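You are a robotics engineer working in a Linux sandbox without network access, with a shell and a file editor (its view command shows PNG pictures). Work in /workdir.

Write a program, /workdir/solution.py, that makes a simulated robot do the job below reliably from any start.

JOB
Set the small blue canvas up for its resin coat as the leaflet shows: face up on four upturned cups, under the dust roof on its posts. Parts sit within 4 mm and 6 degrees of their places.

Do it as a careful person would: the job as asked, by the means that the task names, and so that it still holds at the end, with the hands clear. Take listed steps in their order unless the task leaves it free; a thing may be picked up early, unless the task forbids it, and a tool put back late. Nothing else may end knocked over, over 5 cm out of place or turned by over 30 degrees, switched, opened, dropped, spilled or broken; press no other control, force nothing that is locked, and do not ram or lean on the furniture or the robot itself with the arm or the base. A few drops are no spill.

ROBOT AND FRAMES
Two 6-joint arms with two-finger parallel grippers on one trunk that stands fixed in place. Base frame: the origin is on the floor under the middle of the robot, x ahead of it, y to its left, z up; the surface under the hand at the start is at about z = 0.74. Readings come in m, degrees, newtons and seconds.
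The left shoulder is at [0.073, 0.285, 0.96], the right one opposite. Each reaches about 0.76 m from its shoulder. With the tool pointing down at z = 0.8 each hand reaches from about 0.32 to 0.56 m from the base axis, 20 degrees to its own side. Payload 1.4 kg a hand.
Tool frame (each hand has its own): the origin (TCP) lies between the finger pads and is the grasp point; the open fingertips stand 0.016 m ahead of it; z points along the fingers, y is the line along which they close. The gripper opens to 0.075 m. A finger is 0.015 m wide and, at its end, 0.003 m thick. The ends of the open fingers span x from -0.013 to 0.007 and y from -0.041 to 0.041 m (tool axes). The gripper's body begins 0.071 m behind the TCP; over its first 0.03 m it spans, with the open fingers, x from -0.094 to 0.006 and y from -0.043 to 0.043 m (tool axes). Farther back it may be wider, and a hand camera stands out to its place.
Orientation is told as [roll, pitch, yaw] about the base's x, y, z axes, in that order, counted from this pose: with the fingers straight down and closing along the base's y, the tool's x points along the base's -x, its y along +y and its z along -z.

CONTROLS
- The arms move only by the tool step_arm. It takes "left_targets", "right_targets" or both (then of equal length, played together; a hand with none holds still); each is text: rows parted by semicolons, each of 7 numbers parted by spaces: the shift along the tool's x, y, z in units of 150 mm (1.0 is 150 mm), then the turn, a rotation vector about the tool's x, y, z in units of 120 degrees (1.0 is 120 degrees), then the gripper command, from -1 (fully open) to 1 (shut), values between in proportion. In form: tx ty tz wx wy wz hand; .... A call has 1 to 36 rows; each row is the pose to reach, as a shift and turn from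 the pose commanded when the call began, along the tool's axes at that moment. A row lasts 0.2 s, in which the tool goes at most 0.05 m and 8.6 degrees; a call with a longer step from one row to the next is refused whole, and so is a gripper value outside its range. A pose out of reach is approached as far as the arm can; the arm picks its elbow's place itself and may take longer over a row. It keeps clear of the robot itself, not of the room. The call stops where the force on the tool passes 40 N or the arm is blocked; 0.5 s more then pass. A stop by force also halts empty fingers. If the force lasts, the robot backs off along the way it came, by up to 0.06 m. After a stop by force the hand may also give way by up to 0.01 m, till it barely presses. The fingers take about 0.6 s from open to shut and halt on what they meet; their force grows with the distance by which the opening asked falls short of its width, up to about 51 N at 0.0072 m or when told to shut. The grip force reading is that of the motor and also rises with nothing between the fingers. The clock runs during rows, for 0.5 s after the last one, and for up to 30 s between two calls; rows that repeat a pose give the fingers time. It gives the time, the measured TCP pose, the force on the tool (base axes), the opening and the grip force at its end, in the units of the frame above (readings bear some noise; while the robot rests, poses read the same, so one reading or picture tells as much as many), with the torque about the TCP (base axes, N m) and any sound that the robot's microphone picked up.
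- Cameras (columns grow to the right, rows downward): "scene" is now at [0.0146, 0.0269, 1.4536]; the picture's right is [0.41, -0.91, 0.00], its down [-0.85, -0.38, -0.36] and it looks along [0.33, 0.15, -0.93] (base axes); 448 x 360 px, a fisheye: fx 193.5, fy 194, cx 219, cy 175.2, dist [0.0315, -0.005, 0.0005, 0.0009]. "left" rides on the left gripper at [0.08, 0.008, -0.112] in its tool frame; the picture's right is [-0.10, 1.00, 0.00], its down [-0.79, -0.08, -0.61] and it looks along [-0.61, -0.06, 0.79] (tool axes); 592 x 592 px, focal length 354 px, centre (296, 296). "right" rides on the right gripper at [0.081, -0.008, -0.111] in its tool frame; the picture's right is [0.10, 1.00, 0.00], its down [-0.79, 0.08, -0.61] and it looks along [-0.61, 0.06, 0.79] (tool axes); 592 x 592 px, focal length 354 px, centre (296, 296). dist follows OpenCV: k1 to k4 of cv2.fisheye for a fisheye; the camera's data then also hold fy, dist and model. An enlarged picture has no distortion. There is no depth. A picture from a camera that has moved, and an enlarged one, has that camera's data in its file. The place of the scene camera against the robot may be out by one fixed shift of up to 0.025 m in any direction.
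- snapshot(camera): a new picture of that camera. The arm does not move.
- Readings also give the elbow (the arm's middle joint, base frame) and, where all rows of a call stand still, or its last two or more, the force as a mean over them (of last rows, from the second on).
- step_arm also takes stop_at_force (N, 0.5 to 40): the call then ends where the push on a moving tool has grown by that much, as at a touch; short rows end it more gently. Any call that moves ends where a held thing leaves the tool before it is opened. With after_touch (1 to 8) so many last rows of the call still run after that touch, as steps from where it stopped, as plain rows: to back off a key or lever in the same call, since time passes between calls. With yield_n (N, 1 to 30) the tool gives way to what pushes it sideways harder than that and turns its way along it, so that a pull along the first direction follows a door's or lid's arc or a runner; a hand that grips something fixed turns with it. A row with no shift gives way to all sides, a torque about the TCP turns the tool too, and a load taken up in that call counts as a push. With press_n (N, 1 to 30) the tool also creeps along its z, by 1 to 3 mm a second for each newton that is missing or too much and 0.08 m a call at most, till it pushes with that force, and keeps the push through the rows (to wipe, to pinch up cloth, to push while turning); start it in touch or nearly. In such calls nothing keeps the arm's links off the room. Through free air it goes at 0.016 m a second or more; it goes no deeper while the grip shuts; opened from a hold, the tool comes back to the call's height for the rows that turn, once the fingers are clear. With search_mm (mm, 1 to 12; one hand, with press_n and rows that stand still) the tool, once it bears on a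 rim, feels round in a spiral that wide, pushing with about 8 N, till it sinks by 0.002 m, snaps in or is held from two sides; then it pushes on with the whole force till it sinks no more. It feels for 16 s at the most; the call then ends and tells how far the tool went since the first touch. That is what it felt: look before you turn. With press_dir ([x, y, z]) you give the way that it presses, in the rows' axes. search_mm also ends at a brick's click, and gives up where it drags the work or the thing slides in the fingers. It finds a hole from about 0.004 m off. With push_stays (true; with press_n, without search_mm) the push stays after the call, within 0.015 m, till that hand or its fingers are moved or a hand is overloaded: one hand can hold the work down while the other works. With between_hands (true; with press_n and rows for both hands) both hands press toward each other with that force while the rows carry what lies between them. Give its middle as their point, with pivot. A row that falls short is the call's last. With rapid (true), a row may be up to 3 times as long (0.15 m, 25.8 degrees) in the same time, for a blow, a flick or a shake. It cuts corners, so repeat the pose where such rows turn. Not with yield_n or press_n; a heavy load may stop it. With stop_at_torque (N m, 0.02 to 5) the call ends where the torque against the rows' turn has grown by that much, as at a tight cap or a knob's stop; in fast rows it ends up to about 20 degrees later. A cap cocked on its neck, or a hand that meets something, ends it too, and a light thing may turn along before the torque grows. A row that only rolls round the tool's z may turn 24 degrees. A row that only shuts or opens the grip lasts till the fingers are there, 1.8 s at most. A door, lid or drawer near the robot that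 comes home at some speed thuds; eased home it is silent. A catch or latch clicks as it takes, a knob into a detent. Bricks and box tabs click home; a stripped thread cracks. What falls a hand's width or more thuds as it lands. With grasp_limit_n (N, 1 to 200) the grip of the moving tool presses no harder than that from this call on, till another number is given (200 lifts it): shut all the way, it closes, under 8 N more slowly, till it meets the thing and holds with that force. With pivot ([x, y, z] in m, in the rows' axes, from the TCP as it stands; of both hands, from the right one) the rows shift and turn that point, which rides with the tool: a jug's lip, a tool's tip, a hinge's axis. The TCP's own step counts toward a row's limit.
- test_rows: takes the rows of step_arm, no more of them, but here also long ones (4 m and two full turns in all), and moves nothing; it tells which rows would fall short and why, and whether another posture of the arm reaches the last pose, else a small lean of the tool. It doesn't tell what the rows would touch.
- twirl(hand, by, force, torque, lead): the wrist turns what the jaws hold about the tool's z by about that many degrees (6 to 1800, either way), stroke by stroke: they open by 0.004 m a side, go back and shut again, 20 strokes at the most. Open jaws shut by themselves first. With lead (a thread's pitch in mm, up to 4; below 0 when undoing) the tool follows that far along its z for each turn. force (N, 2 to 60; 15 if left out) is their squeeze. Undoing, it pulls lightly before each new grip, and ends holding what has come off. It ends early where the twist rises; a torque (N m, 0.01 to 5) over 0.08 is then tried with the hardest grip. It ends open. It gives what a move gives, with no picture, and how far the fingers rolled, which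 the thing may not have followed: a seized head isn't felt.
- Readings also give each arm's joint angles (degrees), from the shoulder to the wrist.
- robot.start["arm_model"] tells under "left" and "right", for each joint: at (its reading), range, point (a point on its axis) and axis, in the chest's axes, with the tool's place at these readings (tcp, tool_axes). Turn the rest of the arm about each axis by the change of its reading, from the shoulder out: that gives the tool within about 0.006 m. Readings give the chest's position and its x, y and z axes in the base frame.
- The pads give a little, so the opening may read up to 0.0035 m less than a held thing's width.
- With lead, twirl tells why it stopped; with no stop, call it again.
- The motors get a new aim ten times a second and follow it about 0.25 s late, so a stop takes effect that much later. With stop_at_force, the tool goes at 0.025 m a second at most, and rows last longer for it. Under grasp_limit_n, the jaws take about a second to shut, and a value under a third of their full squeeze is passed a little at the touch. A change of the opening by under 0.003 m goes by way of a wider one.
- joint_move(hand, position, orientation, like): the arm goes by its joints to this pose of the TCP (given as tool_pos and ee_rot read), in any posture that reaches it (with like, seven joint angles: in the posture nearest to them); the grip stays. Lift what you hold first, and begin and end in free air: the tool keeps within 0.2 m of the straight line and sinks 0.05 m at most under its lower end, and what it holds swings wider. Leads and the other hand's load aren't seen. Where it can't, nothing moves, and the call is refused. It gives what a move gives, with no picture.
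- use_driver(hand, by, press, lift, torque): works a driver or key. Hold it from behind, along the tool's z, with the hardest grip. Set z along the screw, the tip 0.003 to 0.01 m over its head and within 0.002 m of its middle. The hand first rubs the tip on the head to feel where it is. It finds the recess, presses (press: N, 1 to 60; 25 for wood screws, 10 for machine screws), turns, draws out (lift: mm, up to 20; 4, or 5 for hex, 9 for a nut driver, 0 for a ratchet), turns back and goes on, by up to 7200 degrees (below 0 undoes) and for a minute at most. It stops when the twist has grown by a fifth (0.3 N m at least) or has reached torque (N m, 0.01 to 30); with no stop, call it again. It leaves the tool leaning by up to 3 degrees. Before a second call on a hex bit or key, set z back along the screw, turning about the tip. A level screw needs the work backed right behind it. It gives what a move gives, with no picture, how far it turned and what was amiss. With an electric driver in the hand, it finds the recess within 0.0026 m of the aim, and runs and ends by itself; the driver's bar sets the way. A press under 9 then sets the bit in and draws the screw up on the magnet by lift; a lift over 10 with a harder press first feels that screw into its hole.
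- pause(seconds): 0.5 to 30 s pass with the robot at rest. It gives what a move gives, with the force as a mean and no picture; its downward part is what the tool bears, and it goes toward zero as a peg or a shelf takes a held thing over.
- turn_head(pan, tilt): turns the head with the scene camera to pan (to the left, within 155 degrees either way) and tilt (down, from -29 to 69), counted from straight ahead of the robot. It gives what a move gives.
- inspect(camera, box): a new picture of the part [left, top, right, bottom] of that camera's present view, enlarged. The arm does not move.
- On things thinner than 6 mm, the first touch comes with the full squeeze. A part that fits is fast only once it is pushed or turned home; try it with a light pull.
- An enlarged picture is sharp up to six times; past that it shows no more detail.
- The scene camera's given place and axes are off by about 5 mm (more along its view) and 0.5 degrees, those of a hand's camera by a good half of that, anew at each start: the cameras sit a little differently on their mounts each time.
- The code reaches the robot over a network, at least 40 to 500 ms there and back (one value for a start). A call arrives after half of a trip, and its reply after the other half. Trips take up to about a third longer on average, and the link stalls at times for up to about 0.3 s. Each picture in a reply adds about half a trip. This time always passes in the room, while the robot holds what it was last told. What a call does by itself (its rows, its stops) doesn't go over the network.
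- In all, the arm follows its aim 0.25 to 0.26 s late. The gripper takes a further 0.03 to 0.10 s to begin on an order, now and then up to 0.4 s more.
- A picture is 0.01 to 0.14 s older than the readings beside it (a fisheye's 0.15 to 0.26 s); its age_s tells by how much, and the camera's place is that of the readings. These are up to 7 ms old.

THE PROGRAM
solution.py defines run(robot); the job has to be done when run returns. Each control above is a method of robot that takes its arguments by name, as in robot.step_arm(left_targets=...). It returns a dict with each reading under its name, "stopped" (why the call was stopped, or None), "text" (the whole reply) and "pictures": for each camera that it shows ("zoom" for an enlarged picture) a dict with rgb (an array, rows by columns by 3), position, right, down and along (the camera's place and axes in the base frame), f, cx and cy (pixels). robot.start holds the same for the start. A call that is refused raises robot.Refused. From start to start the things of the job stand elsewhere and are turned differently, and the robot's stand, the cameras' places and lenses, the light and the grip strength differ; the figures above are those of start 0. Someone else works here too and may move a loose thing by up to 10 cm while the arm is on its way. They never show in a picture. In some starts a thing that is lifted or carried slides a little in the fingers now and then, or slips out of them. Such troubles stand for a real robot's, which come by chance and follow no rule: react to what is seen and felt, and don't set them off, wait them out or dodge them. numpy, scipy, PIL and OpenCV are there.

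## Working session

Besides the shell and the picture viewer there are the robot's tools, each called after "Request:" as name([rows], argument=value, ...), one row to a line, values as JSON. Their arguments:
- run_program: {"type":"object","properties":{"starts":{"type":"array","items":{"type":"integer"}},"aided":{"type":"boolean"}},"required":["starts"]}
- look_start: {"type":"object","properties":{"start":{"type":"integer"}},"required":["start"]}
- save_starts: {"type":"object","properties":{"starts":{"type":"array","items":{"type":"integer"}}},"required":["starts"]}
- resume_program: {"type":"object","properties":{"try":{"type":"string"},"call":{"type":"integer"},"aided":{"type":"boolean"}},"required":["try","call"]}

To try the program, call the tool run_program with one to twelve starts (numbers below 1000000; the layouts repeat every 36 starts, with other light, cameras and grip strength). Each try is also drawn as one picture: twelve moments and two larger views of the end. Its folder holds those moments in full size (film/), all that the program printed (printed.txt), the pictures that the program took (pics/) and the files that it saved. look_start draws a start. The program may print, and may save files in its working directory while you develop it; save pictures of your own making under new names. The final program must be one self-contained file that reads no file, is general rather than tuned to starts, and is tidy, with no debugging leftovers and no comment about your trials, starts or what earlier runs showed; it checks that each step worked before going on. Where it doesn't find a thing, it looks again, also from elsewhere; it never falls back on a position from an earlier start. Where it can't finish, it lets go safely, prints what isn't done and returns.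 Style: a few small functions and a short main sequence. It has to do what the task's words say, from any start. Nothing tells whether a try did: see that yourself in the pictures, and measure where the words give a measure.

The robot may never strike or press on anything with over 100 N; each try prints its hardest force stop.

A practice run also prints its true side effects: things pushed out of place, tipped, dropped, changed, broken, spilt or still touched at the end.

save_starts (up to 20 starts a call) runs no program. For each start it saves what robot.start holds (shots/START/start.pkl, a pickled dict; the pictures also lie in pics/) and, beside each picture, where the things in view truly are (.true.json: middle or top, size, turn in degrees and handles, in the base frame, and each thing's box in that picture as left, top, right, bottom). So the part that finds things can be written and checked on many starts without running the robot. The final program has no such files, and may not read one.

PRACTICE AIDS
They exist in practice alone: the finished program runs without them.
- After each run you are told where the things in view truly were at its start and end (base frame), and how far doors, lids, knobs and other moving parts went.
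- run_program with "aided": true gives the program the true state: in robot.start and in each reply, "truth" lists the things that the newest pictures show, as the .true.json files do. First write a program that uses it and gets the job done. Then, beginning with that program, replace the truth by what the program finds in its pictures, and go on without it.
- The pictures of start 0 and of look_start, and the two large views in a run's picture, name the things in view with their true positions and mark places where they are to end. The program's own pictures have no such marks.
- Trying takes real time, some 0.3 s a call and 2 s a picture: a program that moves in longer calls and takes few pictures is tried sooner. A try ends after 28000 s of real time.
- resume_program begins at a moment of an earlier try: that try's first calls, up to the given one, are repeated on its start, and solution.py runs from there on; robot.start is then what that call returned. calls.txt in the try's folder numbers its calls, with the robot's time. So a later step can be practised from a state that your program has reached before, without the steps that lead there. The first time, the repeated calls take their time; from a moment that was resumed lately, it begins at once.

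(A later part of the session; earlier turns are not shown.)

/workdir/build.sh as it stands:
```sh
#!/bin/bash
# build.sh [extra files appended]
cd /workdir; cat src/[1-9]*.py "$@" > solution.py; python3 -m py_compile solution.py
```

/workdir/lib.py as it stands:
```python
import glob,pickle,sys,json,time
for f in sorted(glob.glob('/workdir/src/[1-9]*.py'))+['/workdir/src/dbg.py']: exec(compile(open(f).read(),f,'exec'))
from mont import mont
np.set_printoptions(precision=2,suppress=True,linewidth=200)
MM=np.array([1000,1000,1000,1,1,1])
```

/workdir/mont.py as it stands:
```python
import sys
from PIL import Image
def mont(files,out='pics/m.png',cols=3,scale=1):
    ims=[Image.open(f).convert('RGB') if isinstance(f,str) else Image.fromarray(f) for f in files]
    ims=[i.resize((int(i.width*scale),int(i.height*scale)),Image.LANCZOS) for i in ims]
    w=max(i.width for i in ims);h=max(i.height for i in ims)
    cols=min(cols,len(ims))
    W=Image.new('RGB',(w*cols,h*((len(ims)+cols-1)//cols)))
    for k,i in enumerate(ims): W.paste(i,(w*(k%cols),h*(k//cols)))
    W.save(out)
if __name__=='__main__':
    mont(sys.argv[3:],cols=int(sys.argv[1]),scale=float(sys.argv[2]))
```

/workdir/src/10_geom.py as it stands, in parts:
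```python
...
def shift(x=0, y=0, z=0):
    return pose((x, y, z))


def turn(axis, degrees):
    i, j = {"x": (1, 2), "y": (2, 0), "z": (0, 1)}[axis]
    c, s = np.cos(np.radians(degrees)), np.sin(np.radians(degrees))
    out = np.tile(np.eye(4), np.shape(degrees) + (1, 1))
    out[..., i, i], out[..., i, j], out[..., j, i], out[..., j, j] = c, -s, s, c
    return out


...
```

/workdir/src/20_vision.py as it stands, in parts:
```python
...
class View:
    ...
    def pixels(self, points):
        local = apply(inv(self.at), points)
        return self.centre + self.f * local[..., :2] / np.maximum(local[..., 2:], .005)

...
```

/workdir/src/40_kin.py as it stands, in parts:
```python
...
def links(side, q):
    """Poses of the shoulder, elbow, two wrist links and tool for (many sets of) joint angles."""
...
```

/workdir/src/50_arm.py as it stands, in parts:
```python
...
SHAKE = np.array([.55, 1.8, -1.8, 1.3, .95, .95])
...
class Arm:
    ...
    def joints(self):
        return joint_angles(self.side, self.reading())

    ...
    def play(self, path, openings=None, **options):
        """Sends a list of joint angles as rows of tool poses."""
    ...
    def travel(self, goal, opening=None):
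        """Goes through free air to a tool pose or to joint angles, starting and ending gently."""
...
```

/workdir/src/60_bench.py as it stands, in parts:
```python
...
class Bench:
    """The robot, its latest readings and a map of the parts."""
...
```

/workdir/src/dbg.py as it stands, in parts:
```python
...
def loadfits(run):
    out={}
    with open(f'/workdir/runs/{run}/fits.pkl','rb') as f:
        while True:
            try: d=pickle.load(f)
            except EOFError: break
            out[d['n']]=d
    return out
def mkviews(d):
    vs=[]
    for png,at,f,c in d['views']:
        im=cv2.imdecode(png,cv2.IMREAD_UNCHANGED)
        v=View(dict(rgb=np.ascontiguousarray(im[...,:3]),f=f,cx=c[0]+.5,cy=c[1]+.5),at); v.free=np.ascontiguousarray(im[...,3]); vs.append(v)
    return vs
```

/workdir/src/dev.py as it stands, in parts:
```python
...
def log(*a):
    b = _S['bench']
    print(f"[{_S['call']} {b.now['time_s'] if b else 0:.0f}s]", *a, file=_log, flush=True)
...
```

```bash
cd /workdir && awk '/== post/{c++} c==2||c==4' runs/017_start0/log.txt | grep -vE "feel/register" | cut -c1-170
```

```text
[137 293s] == post [307.6 113.  744. ] 0.4777474435308947
[138 297s]  pick/travel r n14 [ 402.8 -380.2  916.5] lag [-5.6 -3.6  2.3] q [-14  10 107  39   3   2] w 35.8 g 0.0 F [-0.9, -1.6, 0.1]
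[139 297s]   fit64 pick/register post sh 0.90 n 47 [ 435.5 -381.8  738.5] yaw 0.0 lean 0.6 d [-2.3 -2.2 -5.5] T [450, -383, 744] -90.0 0
[140 301s]  pick/glide r n14 [ 422.  -377.9  875. ] lag [ 0.   0.2 -1.7] q [-13  17 110  29   2   1] w 35.8 g 0.1 F [-1.0, -0.1, -0.4]
[141 301s]   fit65 pick/register post sh 0.94 n 49 [ 439.  -380.7  745.2] yaw -0.0 lean 0.3 d [ 1.3 -1.   1.2] T [450, -383, 744] -90.0 0
[142 305s]  pick/glide r n18 [ 432.  -379.2  848.1] lag [-0.2 -0.1 -0.4] q [-13  21 110  24   2   1] w 35.8 g 0.0 F [-0.1, 0.8, -0.5]
[143 308s]  pick/grip r n8 [ 432.3 -378.6  848.2] lag [ 0.1  0.5 -0.3] q [-13  21 110  24   2   1] w 10.7 g 26.2 F [1.7, -0.5, -0.5]
[144 311s]  pick/glide r n10 [ 430.7 -378.7  877.7] lag [-1.5  0.4 -6.8] q [-13  19 106  32   2   1] w 10.7 g 26.8 F [5.1, -1.1, -0.7]
[145 316s]  align/travel r n19 [303.  104.7 903.1] lag [-1.4 -3.8  1.9] q [59 35 74 46  0 -6] w 10.7 g 26.1 F [-0.3, -1.4, 0.2]
[147 316s]   fit67 align/feel post sh 0.92 n 81 [303.5 102.8 798.8] yaw 65.1 lean 1.7 d [-1.  -2.   1.7] T [319, 100, 798] -24.0 1
[148 322s]  align/glide r n21 [304.8 108.1 879.2] lag [-0.6 -1.1 -0.3] q [59 36 78 40  1 -5] w 10.7 g 26.2 F [-0.6, -1.2, 0.5]
[150 322s]   fit69 align/feel post sh 0.92 n 80 [305.6 111.9 777.2] yaw 66.4 lean 1.4 d [-0.6 -0.1 -0.5] T [321, 108, 776] -23.0 0
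[151 327s]  align/glide r n19 [304.6 107.8 876.7] lag [-1.4 -1.3 -3.3] q [59 36 80 38  0 -6] w 10.7 g 26.2 F [1.2, 0.9, -0.1]
[153 327s]   fit71 align/feel post sh 0.92 n 79 [306.9 110.7 773.6] yaw 66.1 lean 1.3 d [ 0.1  0.4 -0.6] T [321, 107, 772] -23.0 1
[154 332s]  align/glide r n19 [305.4 109.  878.7] lag [-0.5 -0.4 -1.9] q [59 35 81 36  0 -6] w 10.7 g 26.5 F [-0.8, -1.2, -0.3]
[156 332s]   fit73 align/feel post sh 0.86 n 72 [308.5 114.5 776. ] yaw 66.1 lean 0.3 d [-0.1  0.1  0.1] T [322, 109, 774] -23.0 2
[157 336s]  align/glide r n19 [303.9 108.3 878. ] lag [-1.4 -0.5 -2.5] q [60 35 82 36  0 -6] w 10.7 g 26.8 F [0.6, 1.1, -1.5]
[159 336s]   fit75 align/feel post sh 0.88 n 74 [306.7 112.4 773.6] yaw 66.3 lean 1.6 d [ 0.2  0.2 -1.1] T [320, 108, 772] -23.0 2
[160 342s]  move/glide r n25 [308.8 114.5 869.4] lag [ 3.9  7.1 21. ] q [59 34 87 28  0 -6] w 10.5 g 26.9 F [-2.4, -3.1, 5.5]
[160 342s] sunk to [315.3 125.7 765.4] yaw 65.9 lean 2.6
[161 344s]  release/grip r n4 [308.1 113.  863.2] lag [ 3.1  5.6 14.8] q [59 35 87 28  0 -6] w 35.9 g 0.1 F [-0.3, -0.1, 2.0]
[162 346s]  release/glide r n6 [297.   95.4 884. ] lag [ 0.6  3.  -6. ] q [59 30 88 33  0 -6] w 35.9 g 0.1 F [3.8, 5.4, -0.9]
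[163 352s]  park/travel r n25 [ 118.3 -516.4  995.5] lag [ 2.4  2.2 -6.7] q [-75  -1 101  74   1   0] w 35.9 g 0.0 F [0.9, -0.7, -2.4]
[164 352s]   fit76 run/refit post sh 0.37 n 19 [300.3 113.1 743.8] yaw -0.0 lean 0.8 d [-7.3  0.1 -0.2] T [295, 63, 737] -31.0 102
[188 404s] == post [311.6 -96.9 744. ] 0.47136816506604895
[189 408s]  pick/travel r n15 [ 489.7 -378.2  916.7] lag [-6.4 -1.   2.4] q [-11  29  82  46   2  -1] w 36.0 g 0.1 F [-4.3, 0.4, -1.3]
[190 408s]   fit88 pick/register post sh 0.94 n 49 [ 519.1 -382.5  738.2] yaw -0.0 lean 0.5 d [-6.4 -2.1 -5.8] T [532, -383, 744] -90.0 0
[191 412s]  pick/glide r n14 [ 509.6 -378.   875.9] lag [-0.1  0.7 -0.8] q [-11  34  85  37   1  -1] w 36.0 g 0.1 F [3.2, -1.3, -0.5]
[192 412s]   fit89 pick/register post sh 0.96 n 50 [ 526.4 -380.9  745.2] yaw 0.1 lean 0.4 d [ 1.  -0.6  1.2] T [532, -383, 744] -90.0 0
[193 416s]  pick/glide r n18 [ 519.5 -379.4  846.3] lag [-0.4  0.4 -2.2] q [-11  38  84  33   1  -1] w 36.0 g 0.0 F [4.0, -0.8, 0.5]
[194 420s]  pick/grip r n8 [ 519.2 -378.6  845.7] lag [-0.7  1.2 -2.8] q [-11  38  85  33   1  -1] w 10.8 g 26.7 F [2.1, -0.3, 0.3]
[195 422s]  pick/glide r n10 [ 518.3 -379.2  874.8] lag [-1.5  0.5 -9.7] q [-11  37  80  40   1  -1] w 10.8 g 26.7 F [5.2, -0.8, -0.4]
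[196 427s]  align/travel r n15 [ 310.  -102.2  898.2] lag [ 3.9 -1.8 -0.5] q [ 38   3 119  34   1  -2] w 10.8 g 26.0 F [3.8, 1.1, -0.3]
[198 427s]   fit91 align/feel post sh 0.98 n 79 [ 311.4 -103.9  801.6] yaw 48.0 lean 1.7 d [-3.  -1.5  2.3] T [327, -106, 799] -42.0 1
[199 432s]  align/glide r n22 [307.9 -99.5 875.3] lag [-0.4  0.3 -1.1] q [ 38   5 124  26   1  -3] w 10.8 g 26.2 F [-0.8, -0.9, -0.1]
[201 432s]   fit93 align/feel post sh 0.90 n 70 [311.6 -95.6 776.2] yaw 48.3 lean 0.2 d [ 0.7  0.6 -0.2] T [326, -100, 774] -42.0 1
[202 437s]  align/glide r n19 [ 305.9 -103.2  874.4] lag [-2.  -1.9 -2.3] q [ 38   4 124  26   2  -2] w 10.8 g 26.4 F [-1.3, -0.3, -1.3]
[204 437s]   fit95 align/feel post sh 0.89 n 70 [308.5 -99.4 773.9] yaw 48.0 lean 0.5 d [0.3 0.1 0.3] T [324, -104, 772] -42.0 0
[205 442s]  align/glide r n19 [309.3 -99.4 875.9] lag [-1.2 -0.2 -0.6] q [ 38   6 122  28   2  -2] w 10.8 g 26.1 F [-1.5, -1.2, -0.1]
[207 442s]   fit97 align/feel post sh 0.95 n 76 [312.7 -97.3 777.3] yaw 48.1 lean 0.9 d [-0.3 -0.1 -0.3] T [329, -101, 775] -42.0 0
[208 447s]  align/glide r n19 [ 308.9 -101.5  875.7] lag [-0.5 -2.3 -1. ] q [ 38   5 123  27   1  -2] w 10.8 g 25.9 F [-0.1, 0.4, -0.9]
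[210 447s]   fit99 align/feel post sh 0.87 n 69 [311.5 -98.8 775.3] yaw 48.1 lean 0.4 d [-0.   0.   0.1] T [327, -103, 773] -42.0 0
[211 453s]  move/glide r n25 [325.8 -84.7 862.7] lag [16.3 13.4 19. ] q [ 38   7 126  17   2  -3] w 10.9 g 27.1 F [-2.4, -0.8, 8.0]
[211 453s] sunk to [335.8 -75.4 763.9] yaw 48.1 lean 5.2
[212 455s]  release/grip r n4 [317.3 -91.4 852.3] lag [7.8 6.6 8.7] q [ 38   8 127  18   2  -3] w 35.6 g 0.0 F [-1.2, -0.5, 2.5]
[213 456s]  release/glide r n6 [ 295.5 -109.   879.7] lag [-2.9 -0.6 -6.3] q [ 38   2 126  28   2  -3] w 35.6 g 0.0 F [0.9, 1.7, -2.6]
[214 462s]  park/travel r n20 [ 114.7 -516.4  998.7] lag [-1.2  2.2 -3.4] q [-75  -1 100  75   0   0] w 35.6 g 0.0 F [1.5, -1.6, -0.4]
[215 462s]   fit100 run/refit post sh 0.50 n 26 [ 305.9 -103.7  743.9] yaw 0.0 lean 0.9 d [-5.7 -6.8 -0.1] T [445, -190, 738] -58.0 90
```

```bash
cd /workdir && python3 - <<'E'
from lib import *
F=loadfits('017_start0'); ims=[]
for n in (62,75,99):
    d=F[n]
    for v in mkviews(d):
        c=v.pixels(d['at'][:3,3]).astype(int); h=int(.028*v.f/norm(v.at[:3,3]-d['at'][:3,3]))
        ims.append(cv2.resize(v.rgb[max(0,c[1]-h):c[1]+h,c[0]-h:c[0]+h],(296,296),interpolation=cv2.INTER_CUBIC))
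r='runs/017_start0/fit%03d.jpg'
mont([np.hstack([cv2.imread(r%n)[...,::-1],np.vstack(ims[2*i:2*i+2])]) for i,n in enumerate((62,75))],cols=1,scale=1)
E
```

```text
(no output)
```

View /workdir/pics/m.png

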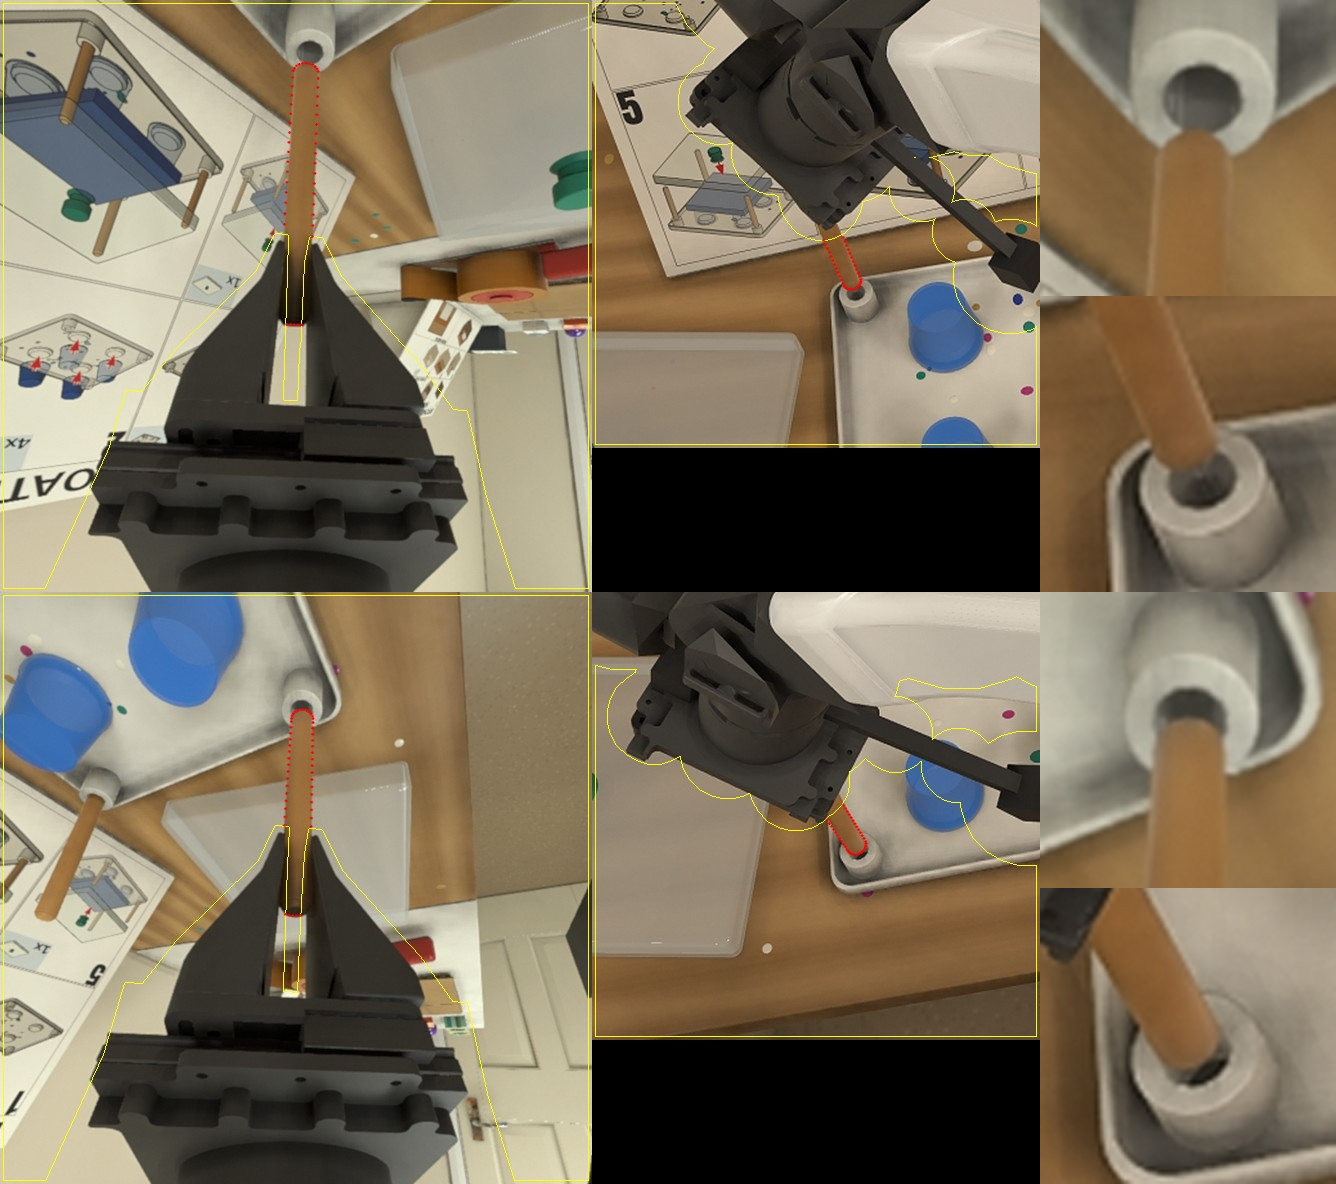

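```bash
cd /workdir
cat > src/t_dith.py <<'E'

def run(robot):
    b=Bench(robot); arm=b.arms['right']; rng=np.random.default_rng(1); out=[]
    for a in b.arms.values(): a.travel(a.rest)
    for q in ([-30,45,55,40,0,0],[-30,25,80,50,0,0],[-30,-5,120,45,0,0]):
        q=np.array(q,float); arm.travel(q); rec=dict(q=q,ex={},d={})
        for sc in (.5,.75,1,1.25,1.6):
            es=[]
            for k in range(4):
                f=np.r_[(-1)**(np.arange(8)+k),0]
                arm.play(q+np.outer(f,SHAKE*sc),rapid=True); es.append((arm.joints()-q)*f[-2])
            rec['ex'][sc]=np.mean(es,0)
        for hi,lo,n in ((1.,0,18),(1.3,.4,18),(1.6,.4,30)):
            es=[]
            for k in range(6):
                f=np.r_[np.linspace(hi,lo,n)*(-1)**np.arange(n),0]
                arm.play(np.vstack([[q+rng.choice([-2,2],6)]*2,q+np.outer(f,SHAKE)]),rapid=True); es.append(arm.joints()-q)
            rec['d'][hi,lo,n]=np.array(es)
        out.append(rec)
    pickle.dump(out,open('d.pkl','wb'))
E
./build.sh src/t_dith.py src/dev.py
```

```text
(no output)
```

Request:
run_program(starts=[0,5], aided=true)

```text
start 0: the program ran to its end; ended at 463 s after 121 calls; force stops 0; side effects: none; picture: runs/018_start0/film.png
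truly, at the start (base frame, m): drip tray middle [0.41, 0.006, 0.753], turned -89.0 degrees; riser cup middle [0.324, -0.191, 0.762], turned 137.0 degrees; riser cup middle [0.315, -0.303, 0.762], turned -92.0 degrees; riser cup middle [0.263, -0.378, 0.762], turned -162.0 degrees; riser cup middle [0.342, -0.423, 0.762], turned -107.0 degrees; small blue canvas middle [0.471, -0.265, 0.784], turned -90.0 degrees; roof post middle [0.41, -0.383, 0.804], turned -90.0 degrees; roof post middle [0.454, -0.383, 0.804], turned -90.0 degrees; roof post middle [0.498, -0.383, 0.804], turned -90.0 degrees; roof post middle [0.542, -0.383, 0.804], turned -90.0 degrees; dust roof middle [0.394, 0.288, 0.766], turned 80.0 degrees; yellow t-shirt middle [0.443, -0.631, 0.766], its own corners (two of the hem, then the upper outer ends) [[0.461, -0.639, 0.741], [0.427, -0.581, 0.741], [0.405, -0.544, 0.745], [0.509, -0.704, 0.741]], the middle of its top edge [0.442, -0.516, 0.741], 24% lying open; post holder middle [0.476, -0.383, 0.753], turned -90.0 degrees; canvas block middle [0.471, -0.265, 0.757], turned -90.0 degrees; coating leaflet middle [0.657, 0.048, 0.873], turned -85.0 degrees
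truly, at the end (base frame, m): drip tray middle [0.41, 0.006, 0.753], turned -89.0 degrees; riser cup middle [0.324, -0.191, 0.762], turned 137.0 degrees; riser cup middle [0.315, -0.303, 0.762], turned -92.0 degrees; riser cup middle [0.263, -0.378, 0.762], turned -162.0 degrees; riser cup middle [0.342, -0.423, 0.762], turned -107.0 degrees; small blue canvas middle [0.471, -0.265, 0.784], turned -90.0 degrees; roof post middle [0.41, -0.383, 0.804], turned -90.0 degrees; roof post middle [0.454, -0.383, 0.804], turned -90.0 degrees; roof post middle [0.498, -0.383, 0.804], turned -90.0 degrees; roof post middle [0.542, -0.383, 0.804], turned -90.0 degrees; dust roof middle [0.394, 0.288, 0.766], turned 80.0 degrees; post holder middle [0.476, -0.383, 0.753], turned -90.0 degrees; yellow t-shirt middle [0.443, -0.631, 0.766], its own corners (two of the hem, then the upper outer ends) [[0.461, -0.639, 0.741], [0.427, -0.581, 0.741], [0.405, -0.544, 0.745], [0.509, -0.704, 0.741]], the middle of its top edge [0.442, -0.516, 0.741], 24% lying open; canvas block middle [0.471, -0.265, 0.757], turned -90.0 degrees; red tape gun middle [0.445, 0.539, 0.769], turned 10.0 degrees; brown carton back bottom flap middle [0.322, 0.815, 0.751], turned to 0.0 degrees (shut 90.0, open 0.0)
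truly, parts that move: brown carton back bottom flap turns from 90 (shut) to 0 (open) degrees: 0 at the start, 0 to 0 on the way, 0 at the end

start 5: the program ran to its end; ended at 472 s after 121 calls; force stops 0; side effects: none; picture: runs/018_start5/film.png
truly, at the start (base frame, m): drip tray middle [0.485, -0.047, 0.753], turned -96.0 degrees; riser cup middle [0.329, -0.258, 0.762], turned -167.0 degrees; riser cup middle [0.314, -0.384, 0.762], turned 129.0 degrees; riser cup middle [0.417, -0.367, 0.762], turned -6.0 degrees; riser cup middle [0.411, -0.274, 0.762], turned 176.0 degrees; small blue canvas middle [0.558, -0.31, 0.784], turned -92.0 degrees; roof post middle [0.483, -0.445, 0.804], turned -87.0 degrees; roof post middle [0.527, -0.442, 0.804], turned -87.0 degrees; roof post middle [0.571, -0.44, 0.804], turned -87.0 degrees; roof post middle [0.615, -0.437, 0.804], turned -87.0 degrees; dust roof middle [0.445, 0.219, 0.766], turned -178.0 degrees; yellow t-shirt middle [0.493, -0.681, 0.766], its own corners (two of the hem, then the upper outer ends) [[0.511, -0.689, 0.741], [0.477, -0.631, 0.741], [0.455, -0.594, 0.745], [0.559, -0.754, 0.741]], the middle of its top edge [0.492, -0.566, 0.741], 24% lying open; post holder middle [0.549, -0.441, 0.753], turned -87.0 degrees
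truly, at the end (base frame, m): drip tray middle [0.485, -0.047, 0.753], turned -96.0 degrees; riser cup middle [0.329, -0.258, 0.762], turned -167.0 degrees; riser cup middle [0.314, -0.384, 0.762], turned 129.0 degrees; riser cup middle [0.417, -0.367, 0.762], turned -6.0 degrees; riser cup middle [0.411, -0.274, 0.762], turned 176.0 degrees; small blue canvas middle [0.558, -0.31, 0.784], turned -92.0 degrees; roof post middle [0.483, -0.445, 0.804], turned -87.0 degrees; roof post middle [0.527, -0.442, 0.804], turned -87.0 degrees; roof post middle [0.571, -0.44, 0.804], turned -87.0 degrees; roof post middle [0.615, -0.437, 0.804], turned -87.0 degrees; dust roof middle [0.445, 0.219, 0.766], turned -178.0 degrees; post holder middle [0.549, -0.441, 0.753], turned -87.0 degrees; canvas block middle [0.558, -0.31, 0.757], turned -92.0 degrees; yellow t-shirt middle [0.493, -0.681, 0.766], its own corners (two of the hem, then the upper outer ends) [[0.511, -0.689, 0.741], [0.477, -0.631, 0.741], [0.455, -0.594, 0.745], [0.559, -0.754, 0.741]], the middle of its top edge [0.492, -0.566, 0.741], 24% lying open; brown carton back bottom flap middle [0.372, 0.765, 0.751], turned to 0.0 degrees (shut 90.0, open 0.0)
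truly, parts that move: brown carton back bottom flap turns from 90 (shut) to 0 (open) degrees: 0 at the start, 0 to 0 on the way, 0 at the end
```

```bash
cd /workdir && python3 - <<'E'
from lib import *
for s in (0,5):
  for r in pickle.load(open(f'runs/018_start{s}/d.pkl','rb')):
    q=r['q'];print(q)
    for k,e in r['ex'].items(): print('  ex',k,e)
    for k,e in r['d'].items():
        foot=shift(.04,0,.095)
        p=(turn('z',30)@(links('right',q+e)[-1]-links('right',q)[-1])@foot)[:,:3,3]*1000
        print(' ',k,'pos',p.mean(0).round(1),p.std(0).round(1))
E
```

```text
[-30.  45.  55.  40.   0.   0.]
  ex 0.5 [-0.05  0.05 -0.43  0.23  0.02  0.08]
  ex 0.75 [-0.04  0.02 -0.   -0.04  0.07  0.15]
  ex 1 [ 0.05 -0.1  -0.11  0.03  0.18  0.19]
  ex 1.25 [-0.01  0.23 -0.14 -0.04  0.27  0.24]
  ex 1.6 [ 0.12  0.88 -0.45  0.09  0.34  0.29]
  (1.0, 0, 18) pos [-0.9 -0.1 -3.3] [1.  0.5 2.3]
  (1.3, 0.4, 18) pos [-1.2  0.6 -2.4] [1.  0.9 2.2]
  (1.6, 0.4, 30) pos [-0.5  0.9 -1.3] [0.9 0.8 2. ]
[-30.  25.  80.  50.   0.   0.]
  ex 0.5 [-0.02 -0.04 -0.18  0.15  0.01  0.07]
  ex 0.75 [-0.09  0.14 -0.29  0.17  0.13  0.29]
  ex 1 [-0.11  0.1  -0.17  0.29  0.28  0.28]
  ex 1.25 [ 0.    0.39 -0.54  0.35  0.31  0.3 ]
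  ex 1.6 [ 0.28  0.69 -0.34  0.27  0.21  0.18]
  (1.0, 0, 18) pos [-1.8  0.7 -2.8] [0.2 0.7 1.2]
  (1.3, 0.4, 18) pos [-1.2  0.1 -1.8] [0.6 0.5 0.9]
  (1.6, 0.4, 30) pos [-1.3  0.4 -1.7] [0.6 0.7 0.7]
[-30.  -5. 120.  45.   0.   0.]
  ex 0.5 [-0.01  0.07 -0.09  0.02  0.    0.08]
  ex 0.75 [-0.05  0.31 -0.27  0.16  0.08  0.16]
  ex 1 [-0.1   0.36 -0.35  0.26  0.22  0.19]
  ex 1.25 [ 0.16  0.56 -0.56  0.2   0.14  0.11]
  ex 1.6 [ 0.16  0.83 -0.87  0.36  0.23  0.23]
  (1.0, 0, 18) pos [-1.  -0.1 -1. ] [0.7 0.4 0.3]
  (1.3, 0.4, 18) pos [-1.1  0.3 -0.8] [0.8 0.8 0.5]
  (1.6, 0.4, 30) pos [-1.2 -0.2 -1. ] [0.4 0.4 0.3]
[-30.  45.  55.  40.   0.   0.]
  ex 0.5 [ 0.05  0.1  -0.24  0.27  0.02  0.02]
  ex 0.75 [ 0.06  0.02 -0.17  0.24  0.07  0.14]
  ex 1 [ 0.05  0.24 -0.39  0.27  0.12  0.17]
  ex 1.25 [ 0.12  0.55 -0.71  0.33  0.23  0.16]
  ex 1.6 [ 0.1   0.48 -0.2   0.22  0.23  0.25]
  (1.0, 0, 18) pos [-1.2 -0.5 -2.5] [1.1 0.5 1.8]
  (1.3, 0.4, 18) pos [-1.3 -0.1 -1.4] [0.9 0.5 1.3]
  (1.6, 0.4, 30) pos [-1.9  0.1 -4. ] [0.5 0.8 1.5]
[-30.  25.  80.  50.   0.   0.]
  ex 0.5 [ 0.04  0.03 -0.25  0.18 -0.09  0.08]
  ex 0.75 [ 0.01  0.   -0.18  0.18  0.12  0.1 ]
  ex 1 [ 0.02  0.24 -0.38  0.24  0.22  0.1 ]
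  ex 1.25 [ 0.04  0.32 -0.31  0.21  0.19  0.31]
  ex 1.6 [ 0.21  0.78 -0.46  0.39  0.3   0.26]
  (1.0, 0, 18) pos [-0.4 -0.1 -1.2] [0.7 0.4 1.1]
  (1.3, 0.4, 18) pos [-1.5 -0.1 -2.1] [0.7 0.8 0.8]
  (1.6, 0.4, 30) pos [-1.  -0.3 -2.2] [0.8 0.4 1. ]
[-30.  -5. 120.  45.   0.   0.]
  ex 0.5 [ 0.07 -0.05  0.01  0.06 -0.1   0.  ]
  ex 0.75 [-0.07  0.06 -0.15  0.19  0.11  0.09]
  ex 1 [-0.06  0.65 -0.6   0.25  0.14  0.17]
  ex 1.25 [-0.08  0.52 -0.58  0.43  0.3   0.28]
  ex 1.6 [-0.06  0.69 -0.69  0.41  0.39  0.39]
  (1.0, 0, 18) pos [-0.2  0.  -1. ] [0.5 0.4 0.3]
  (1.3, 0.4, 18) pos [-0.6 -0.2 -0.9] [0.7 0.4 0.3]
  (1.6, 0.4, 30) pos [-1.  -0.1 -1.1] [0.8 0.6 0.5]
```

```bash
cd /workdir && ls && wc -l src/* && cat build.sh && cat src/10_geom.py src/20_vision.py
```

```text
__pycache__
a1.py
a10.py
a2.py
a3.py
a4.py
a5.py
a6.py
a7.py
a8.py
a9.py
build.sh
cal.pkl
dump.py
dump.txt
lib.py
mont.py
pics
runs
shots
solution.py
src
start0
t1.py
   71 src/10_geom.py
  147 src/20_vision.py
  176 src/30_shapes.py
   63 src/40_kin.py
  220 src/50_arm.py
  116 src/60_bench.py
   75 src/70_handle.py
   30 src/base0.py
   47 src/dbg.py
   64 src/dev.py
   19 src/kin0.py
   16 src/mot0.py
   22 src/t_cal.py
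   16 src/t_cup.py
   20 src/t_dith.py
 1102 total
#!/bin/bash
# build.sh [extra files appended]
cd /workdir; cat src/[1-9]*.py "$@" > solution.py; python3 -m py_compile solution.py
import itertools

import cv2
import numpy as np
from numpy.linalg import inv, norm
from scipy import ndimage
from scipy.optimize import least_squares
from scipy.spatial.transform import Rotation


class Trouble(Exception):
    """A step did not work as meant."""


# ---------------------------------------------------------------- poses (4 x 4; m, degrees)


def pose(place=(0, 0, 0), axes=np.eye(3)):
    out = np.eye(4)
    out[:3, :3], out[:3, 3] = axes, place
    return out


def shift(x=0, y=0, z=0):
    return pose((x, y, z))


def turn(axis, degrees):
    i, j = {"x": (1, 2), "y": (2, 0), "z": (0, 1)}[axis]
    c, s = np.cos(np.radians(degrees)), np.sin(np.radians(degrees))
    out = np.tile(np.eye(4), np.shape(degrees) + (1, 1))
    out[..., i, i], out[..., i, j], out[..., j, i], out[..., j, j] = c, -s, s, c
    return out


def from_vector(v):
    """The pose of a shift and a rotation vector, six numbers in all."""
    return pose(v[:3], Rotation.from_rotvec(v[3:], degrees=True).as_matrix())


def to_vector(at):
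    return np.r_[at[:3, 3], Rotation.from_matrix(at[:3, :3]).as_rotvec(degrees=True)]


def apply(at, points):
    """Points moved by a pose, or a list of points moved by each of many poses."""
    place = at[:3, 3] if at.ndim == 2 else at[..., None, :3, 3]
    return np.asarray(points) @ np.swapaxes(at[..., :3, :3], -1, -2) + place


def yaw(at):
    return np.degrees(np.arctan2(at[1, 0] - at[0, 1], at[0, 0] + at[1, 1]))


def lean(at):
    return np.degrees(np.arccos(np.clip(at[2, 2], -1, 1)))


def wrap(degrees, period=360):
    return (degrees + period / 2) % period - period / 2


def apart(a, b):
    return norm(a[:2, 3] - b[:2, 3])



def about(frame, spread):
    """A spread of shifts and turns along the axes of a frame, as a spread of the origin's pose."""
    axes = frame[:3, :3]
    return np.block([[axes, np.radians(np.cross(frame[:3, 3], axes.T).T)], [0 * axes, axes]]) * spread

# ---------------------------------------------------------------- fitting outlines to pictures
# An edge point is a row of: place, tangent, outward direction, and the change of
# (brightness, warmth, greenness) on crossing it outward; no change given means any change.


class View:
    """A pinhole picture, its camera's pose and the pixels that the robot does not cover."""

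    def __init__(self, picture, at):
        self.rgb, self.at, self.f = picture["rgb"], at, picture["f"]
        self.centre = np.array([picture["cx"], picture["cy"]]) - .5
        r, g, b = cv2.split(np.log(cv2.GaussianBlur(self.rgb.astype(np.float32), (0, 0), .9) + 12))
        self.tone = cv2.merge([(r + g + b) / 3, r - b, g - r])
        self.free = np.zeros(r.shape, np.uint8)
        self.free[3:-3, 3:-3] = 1

    def pixels(self, points):
        local = apply(inv(self.at), points)
        return self.centre + self.f * local[..., :2] / np.maximum(local[..., 2:], .005)

    def cover(self, points):
        hull = cv2.convexHull(self.pixels(points).astype(np.int32))
        cv2.fillConvexPoly(self.free, hull, 0)


def sample(image, pixels):
    return cv2.remap(image, np.float32(pixels), None, cv2.INTER_LINEAR, borderMode=cv2.BORDER_REPLICATE)


def crossings(view, edges, at, reach):
    """Edge strength along each visible point's normal, and the point's motion with the pose."""
    points, axes = apply(at, edges[:, :3]), at[:3, :3]
    seen = sample(view.free, view.pixels(points)[None])[0] > 0 if len(points) else []
    if np.sum(seen) < 8:
        return np.zeros((0, 2 * reach + 1)), np.zeros((0, 6))
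    edges, points = edges[seen], points[seen]
    pixels = view.pixels(points)
    rates = np.stack([view.pixels(points + 1e-5 * axis) - pixels for axis in axes.T], 1) / 1e-5
    normal = np.einsum("na,nap->np", edges[:, 3:6], rates)[:, ::-1] * [1, -1]
    pull = np.einsum("nap,np->na", rates, normal)
    scale = (np.sign(np.sum(pull * edges[:, 6:9], 1)) / (norm(normal, axis=1) + 1e-9))[:, None]
    normal, pull = normal * scale, pull * scale
    line = sample(view.tone, pixels[:, None] + normal[:, None] * np.arange(-reach - 2, reach + 3)[:, None])
    change, expected = line[:, 4:] - line[:, :-4], edges[:, 9:]
    size = np.sum(expected ** 2, 1)[:, None]
    strength = np.where(size > 0, np.einsum("nkc,nc->nk", change, expected) / (size + 1e-9),
                        norm(change, axis=2) / .15)
    return strength, np.c_[pull, np.radians(np.cross(edges[:, :3], pull))]


def search(view, edges, at, spread):
    """The move within spread (a 6 x n root of a covariance) that lays most points on edges."""
    _, rates = crossings(view, edges, at, 1)
    mean, cov = np.zeros(spread.shape[1]), np.eye(spread.shape[1]) * 1.5
    if not len(rates):
        return mean
    rates = rates @ spread
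    reach = int(np.clip(3.5 * np.median(norm(rates, axis=1)), 8, 160))
    strength = np.clip(crossings(view, edges, at, reach)[0], 0, 1)
    draws = np.random.default_rng(0).standard_normal((3000, len(mean)))
    for _ in range(9):
        moves = mean + draws @ np.linalg.cholesky(cov).T
        offsets = moves @ rates.T
        width = max(1., .3 * np.median(offsets.std(0)))
        soft = ndimage.gaussian_filter1d(ndimage.maximum_filter1d(strength, int(2 * width) | 1), width / 2)
        soft[:, [0, -1]] = 0
        index = np.clip(np.rint(offsets).astype(int) + reach, 0, 2 * reach)
        score = soft[np.arange(len(rates)), index].mean(1) - .004 * np.sum(moves ** 2, 1)
        best = moves[np.argsort(-score)[:60]]
        mean, cov = best.mean(0), np.atleast_2d(np.cov(best.T)) + .1 * cov
    return best[0]


def nearest_edges(strength, reach):
    """Per point: the offset of the likeliest edge in pixels, and its strength up to 1."""
    left, mid, right = strength[:, :-2], strength[:, 1:-1], strength[:, 2:]
    offset = np.arange(1 - reach, reach) + (right - left) / np.maximum(2 * (2 * mid - left - right), 1e-6)
    peak = np.where((mid >= left) & (mid >= right) & (mid > .25), np.minimum(mid, 1), 0)
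    best = np.arange(len(mid)), np.argmax(peak * np.exp(-(offset / reach) ** 2 * 2), 1)
    return np.where(peak[best] > 0, offset[best], reach), peak[best]


class Fit:
    """A shape fitted to views: its pose, that pose's covariance, the share of its edges found."""

    def __init__(self, views, shape, guess, spread, coarse=True):
        spread = np.diag(spread) if np.ndim(spread) == 1 else spread
        move = np.zeros(spread.shape[1])
        if coarse:
            move = search(views[0], shape((inv(guess) @ views[0].at)[:3, 3]), guess, spread)
        for reach in (9, 6, 4, 3, 3):
            at = guess @ from_vector(spread @ move)
            found = [crossings(view, shape((inv(at) @ view.at)[:3, 3]), at, reach) for view in views]
            offset, weight = nearest_edges(np.vstack([f[0] for f in found]), reach)
            rates = np.vstack([f[1] for f in found]) @ spread
            wanted = offset + rates @ move
            for _ in range(4):
                trust = weight / (1 + ((wanted - rates @ move) / (reach / 3)) ** 2) ** 2
                information = rates.T * trust @ rates + np.eye(len(move))
                move = np.linalg.solve(information, rates.T @ (trust * wanted))
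        self.at = guess @ from_vector(spread @ move)
        self.cov = spread @ inv(information) @ spread.T
        self.count = np.sum((weight > 0) & (abs(wanted - rates @ move) < 1.5))
        self.share = self.count / max(len(weight), 20)
        self.surprise = norm(move)


def edge_maps(view, change, warmth, blur):
    """For 16 directions: where an edge of that kind, with that warmth inside it, is near."""
    maps = []
    for angle in np.arange(16) * np.pi / 8:
        outer, inner = (cv2.warpAffine(view.tone, np.array([[1, 0, -d * np.cos(angle)], [0, 1, -d * np.sin(angle)]]),
                                       view.free.shape[::-1], borderMode=cv2.BORDER_REPLICATE) for d in (1.5, -1.5))
        step = outer - inner
        strength = step @ change / (change @ change) if any(change) else norm(step, axis=2) / .15
        maps.append(strength * (warmth[0] < inner[..., 1]) * (inner[..., 1] < warmth[1]) * view.free)
    maps = np.float32(np.clip(maps, 0, 1) * (maps > .9 * np.max(maps, 0)))
    return np.array([cv2.blur(cv2.dilate(m, np.ones((blur, blur))), (3, 3)) for m in maps])


def candidates(view, shape, warmth, places, turns, count):
    """The likeliest poses of a shape among a grid of places and a list of turns."""
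    maps, best, best_turn = {}, np.zeros(places.shape[:2]), np.zeros(places.shape[:2], int)
    for (k, turned), strip in itertools.product(enumerate(turns), np.array_split(range(len(places)), 4)):
        edges = shape(apply(inv(turned), view.at[:3, 3] - places[strip].mean((0, 1))))
        edges = edges[np.linspace(0, len(edges) - 1, 56).astype(int)]
        points = places[strip][:, :, None] + apply(turned, edges[:, :3])
        pixels = view.pixels(points)
        along, out = (view.pixels(points + .001 * edges[:, i:i + 3] @ turned[:3, :3].T) - pixels for i in (3, 6))
        flip = np.sign(along[..., 1] * out[..., 0] - along[..., 0] * out[..., 1])
        sector = np.rint(np.arctan2(-along[..., 0] * flip, along[..., 1] * flip) * 8 / np.pi).astype(int) % 16
        u, v = np.moveaxis(np.clip(pixels + .5, 0, np.array(view.free.shape[::-1]) - 1).astype(int), -1, 0)
        score = 0
        for i, change in enumerate(edges[:, 9:]):
            if tuple(change) not in maps:
                maps[tuple(change)] = edge_maps(view, change, warmth, 7)
            score = score + maps[tuple(change)][sector[..., i], v[..., i], u[..., i]]
        best_turn[strip] = np.where(score > best[strip], k, best_turn[strip])
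        best[strip] = np.maximum(score, best[strip])
    poses = []
    for _ in range(count):
        i, j = np.unravel_index(best.argmax(), best.shape)
        poses.append(pose(places[i, j]) @ turns[best_turn[i, j]])
        best[norm(places - places[i, j], axis=2) < .03] = 0
    return poses
```

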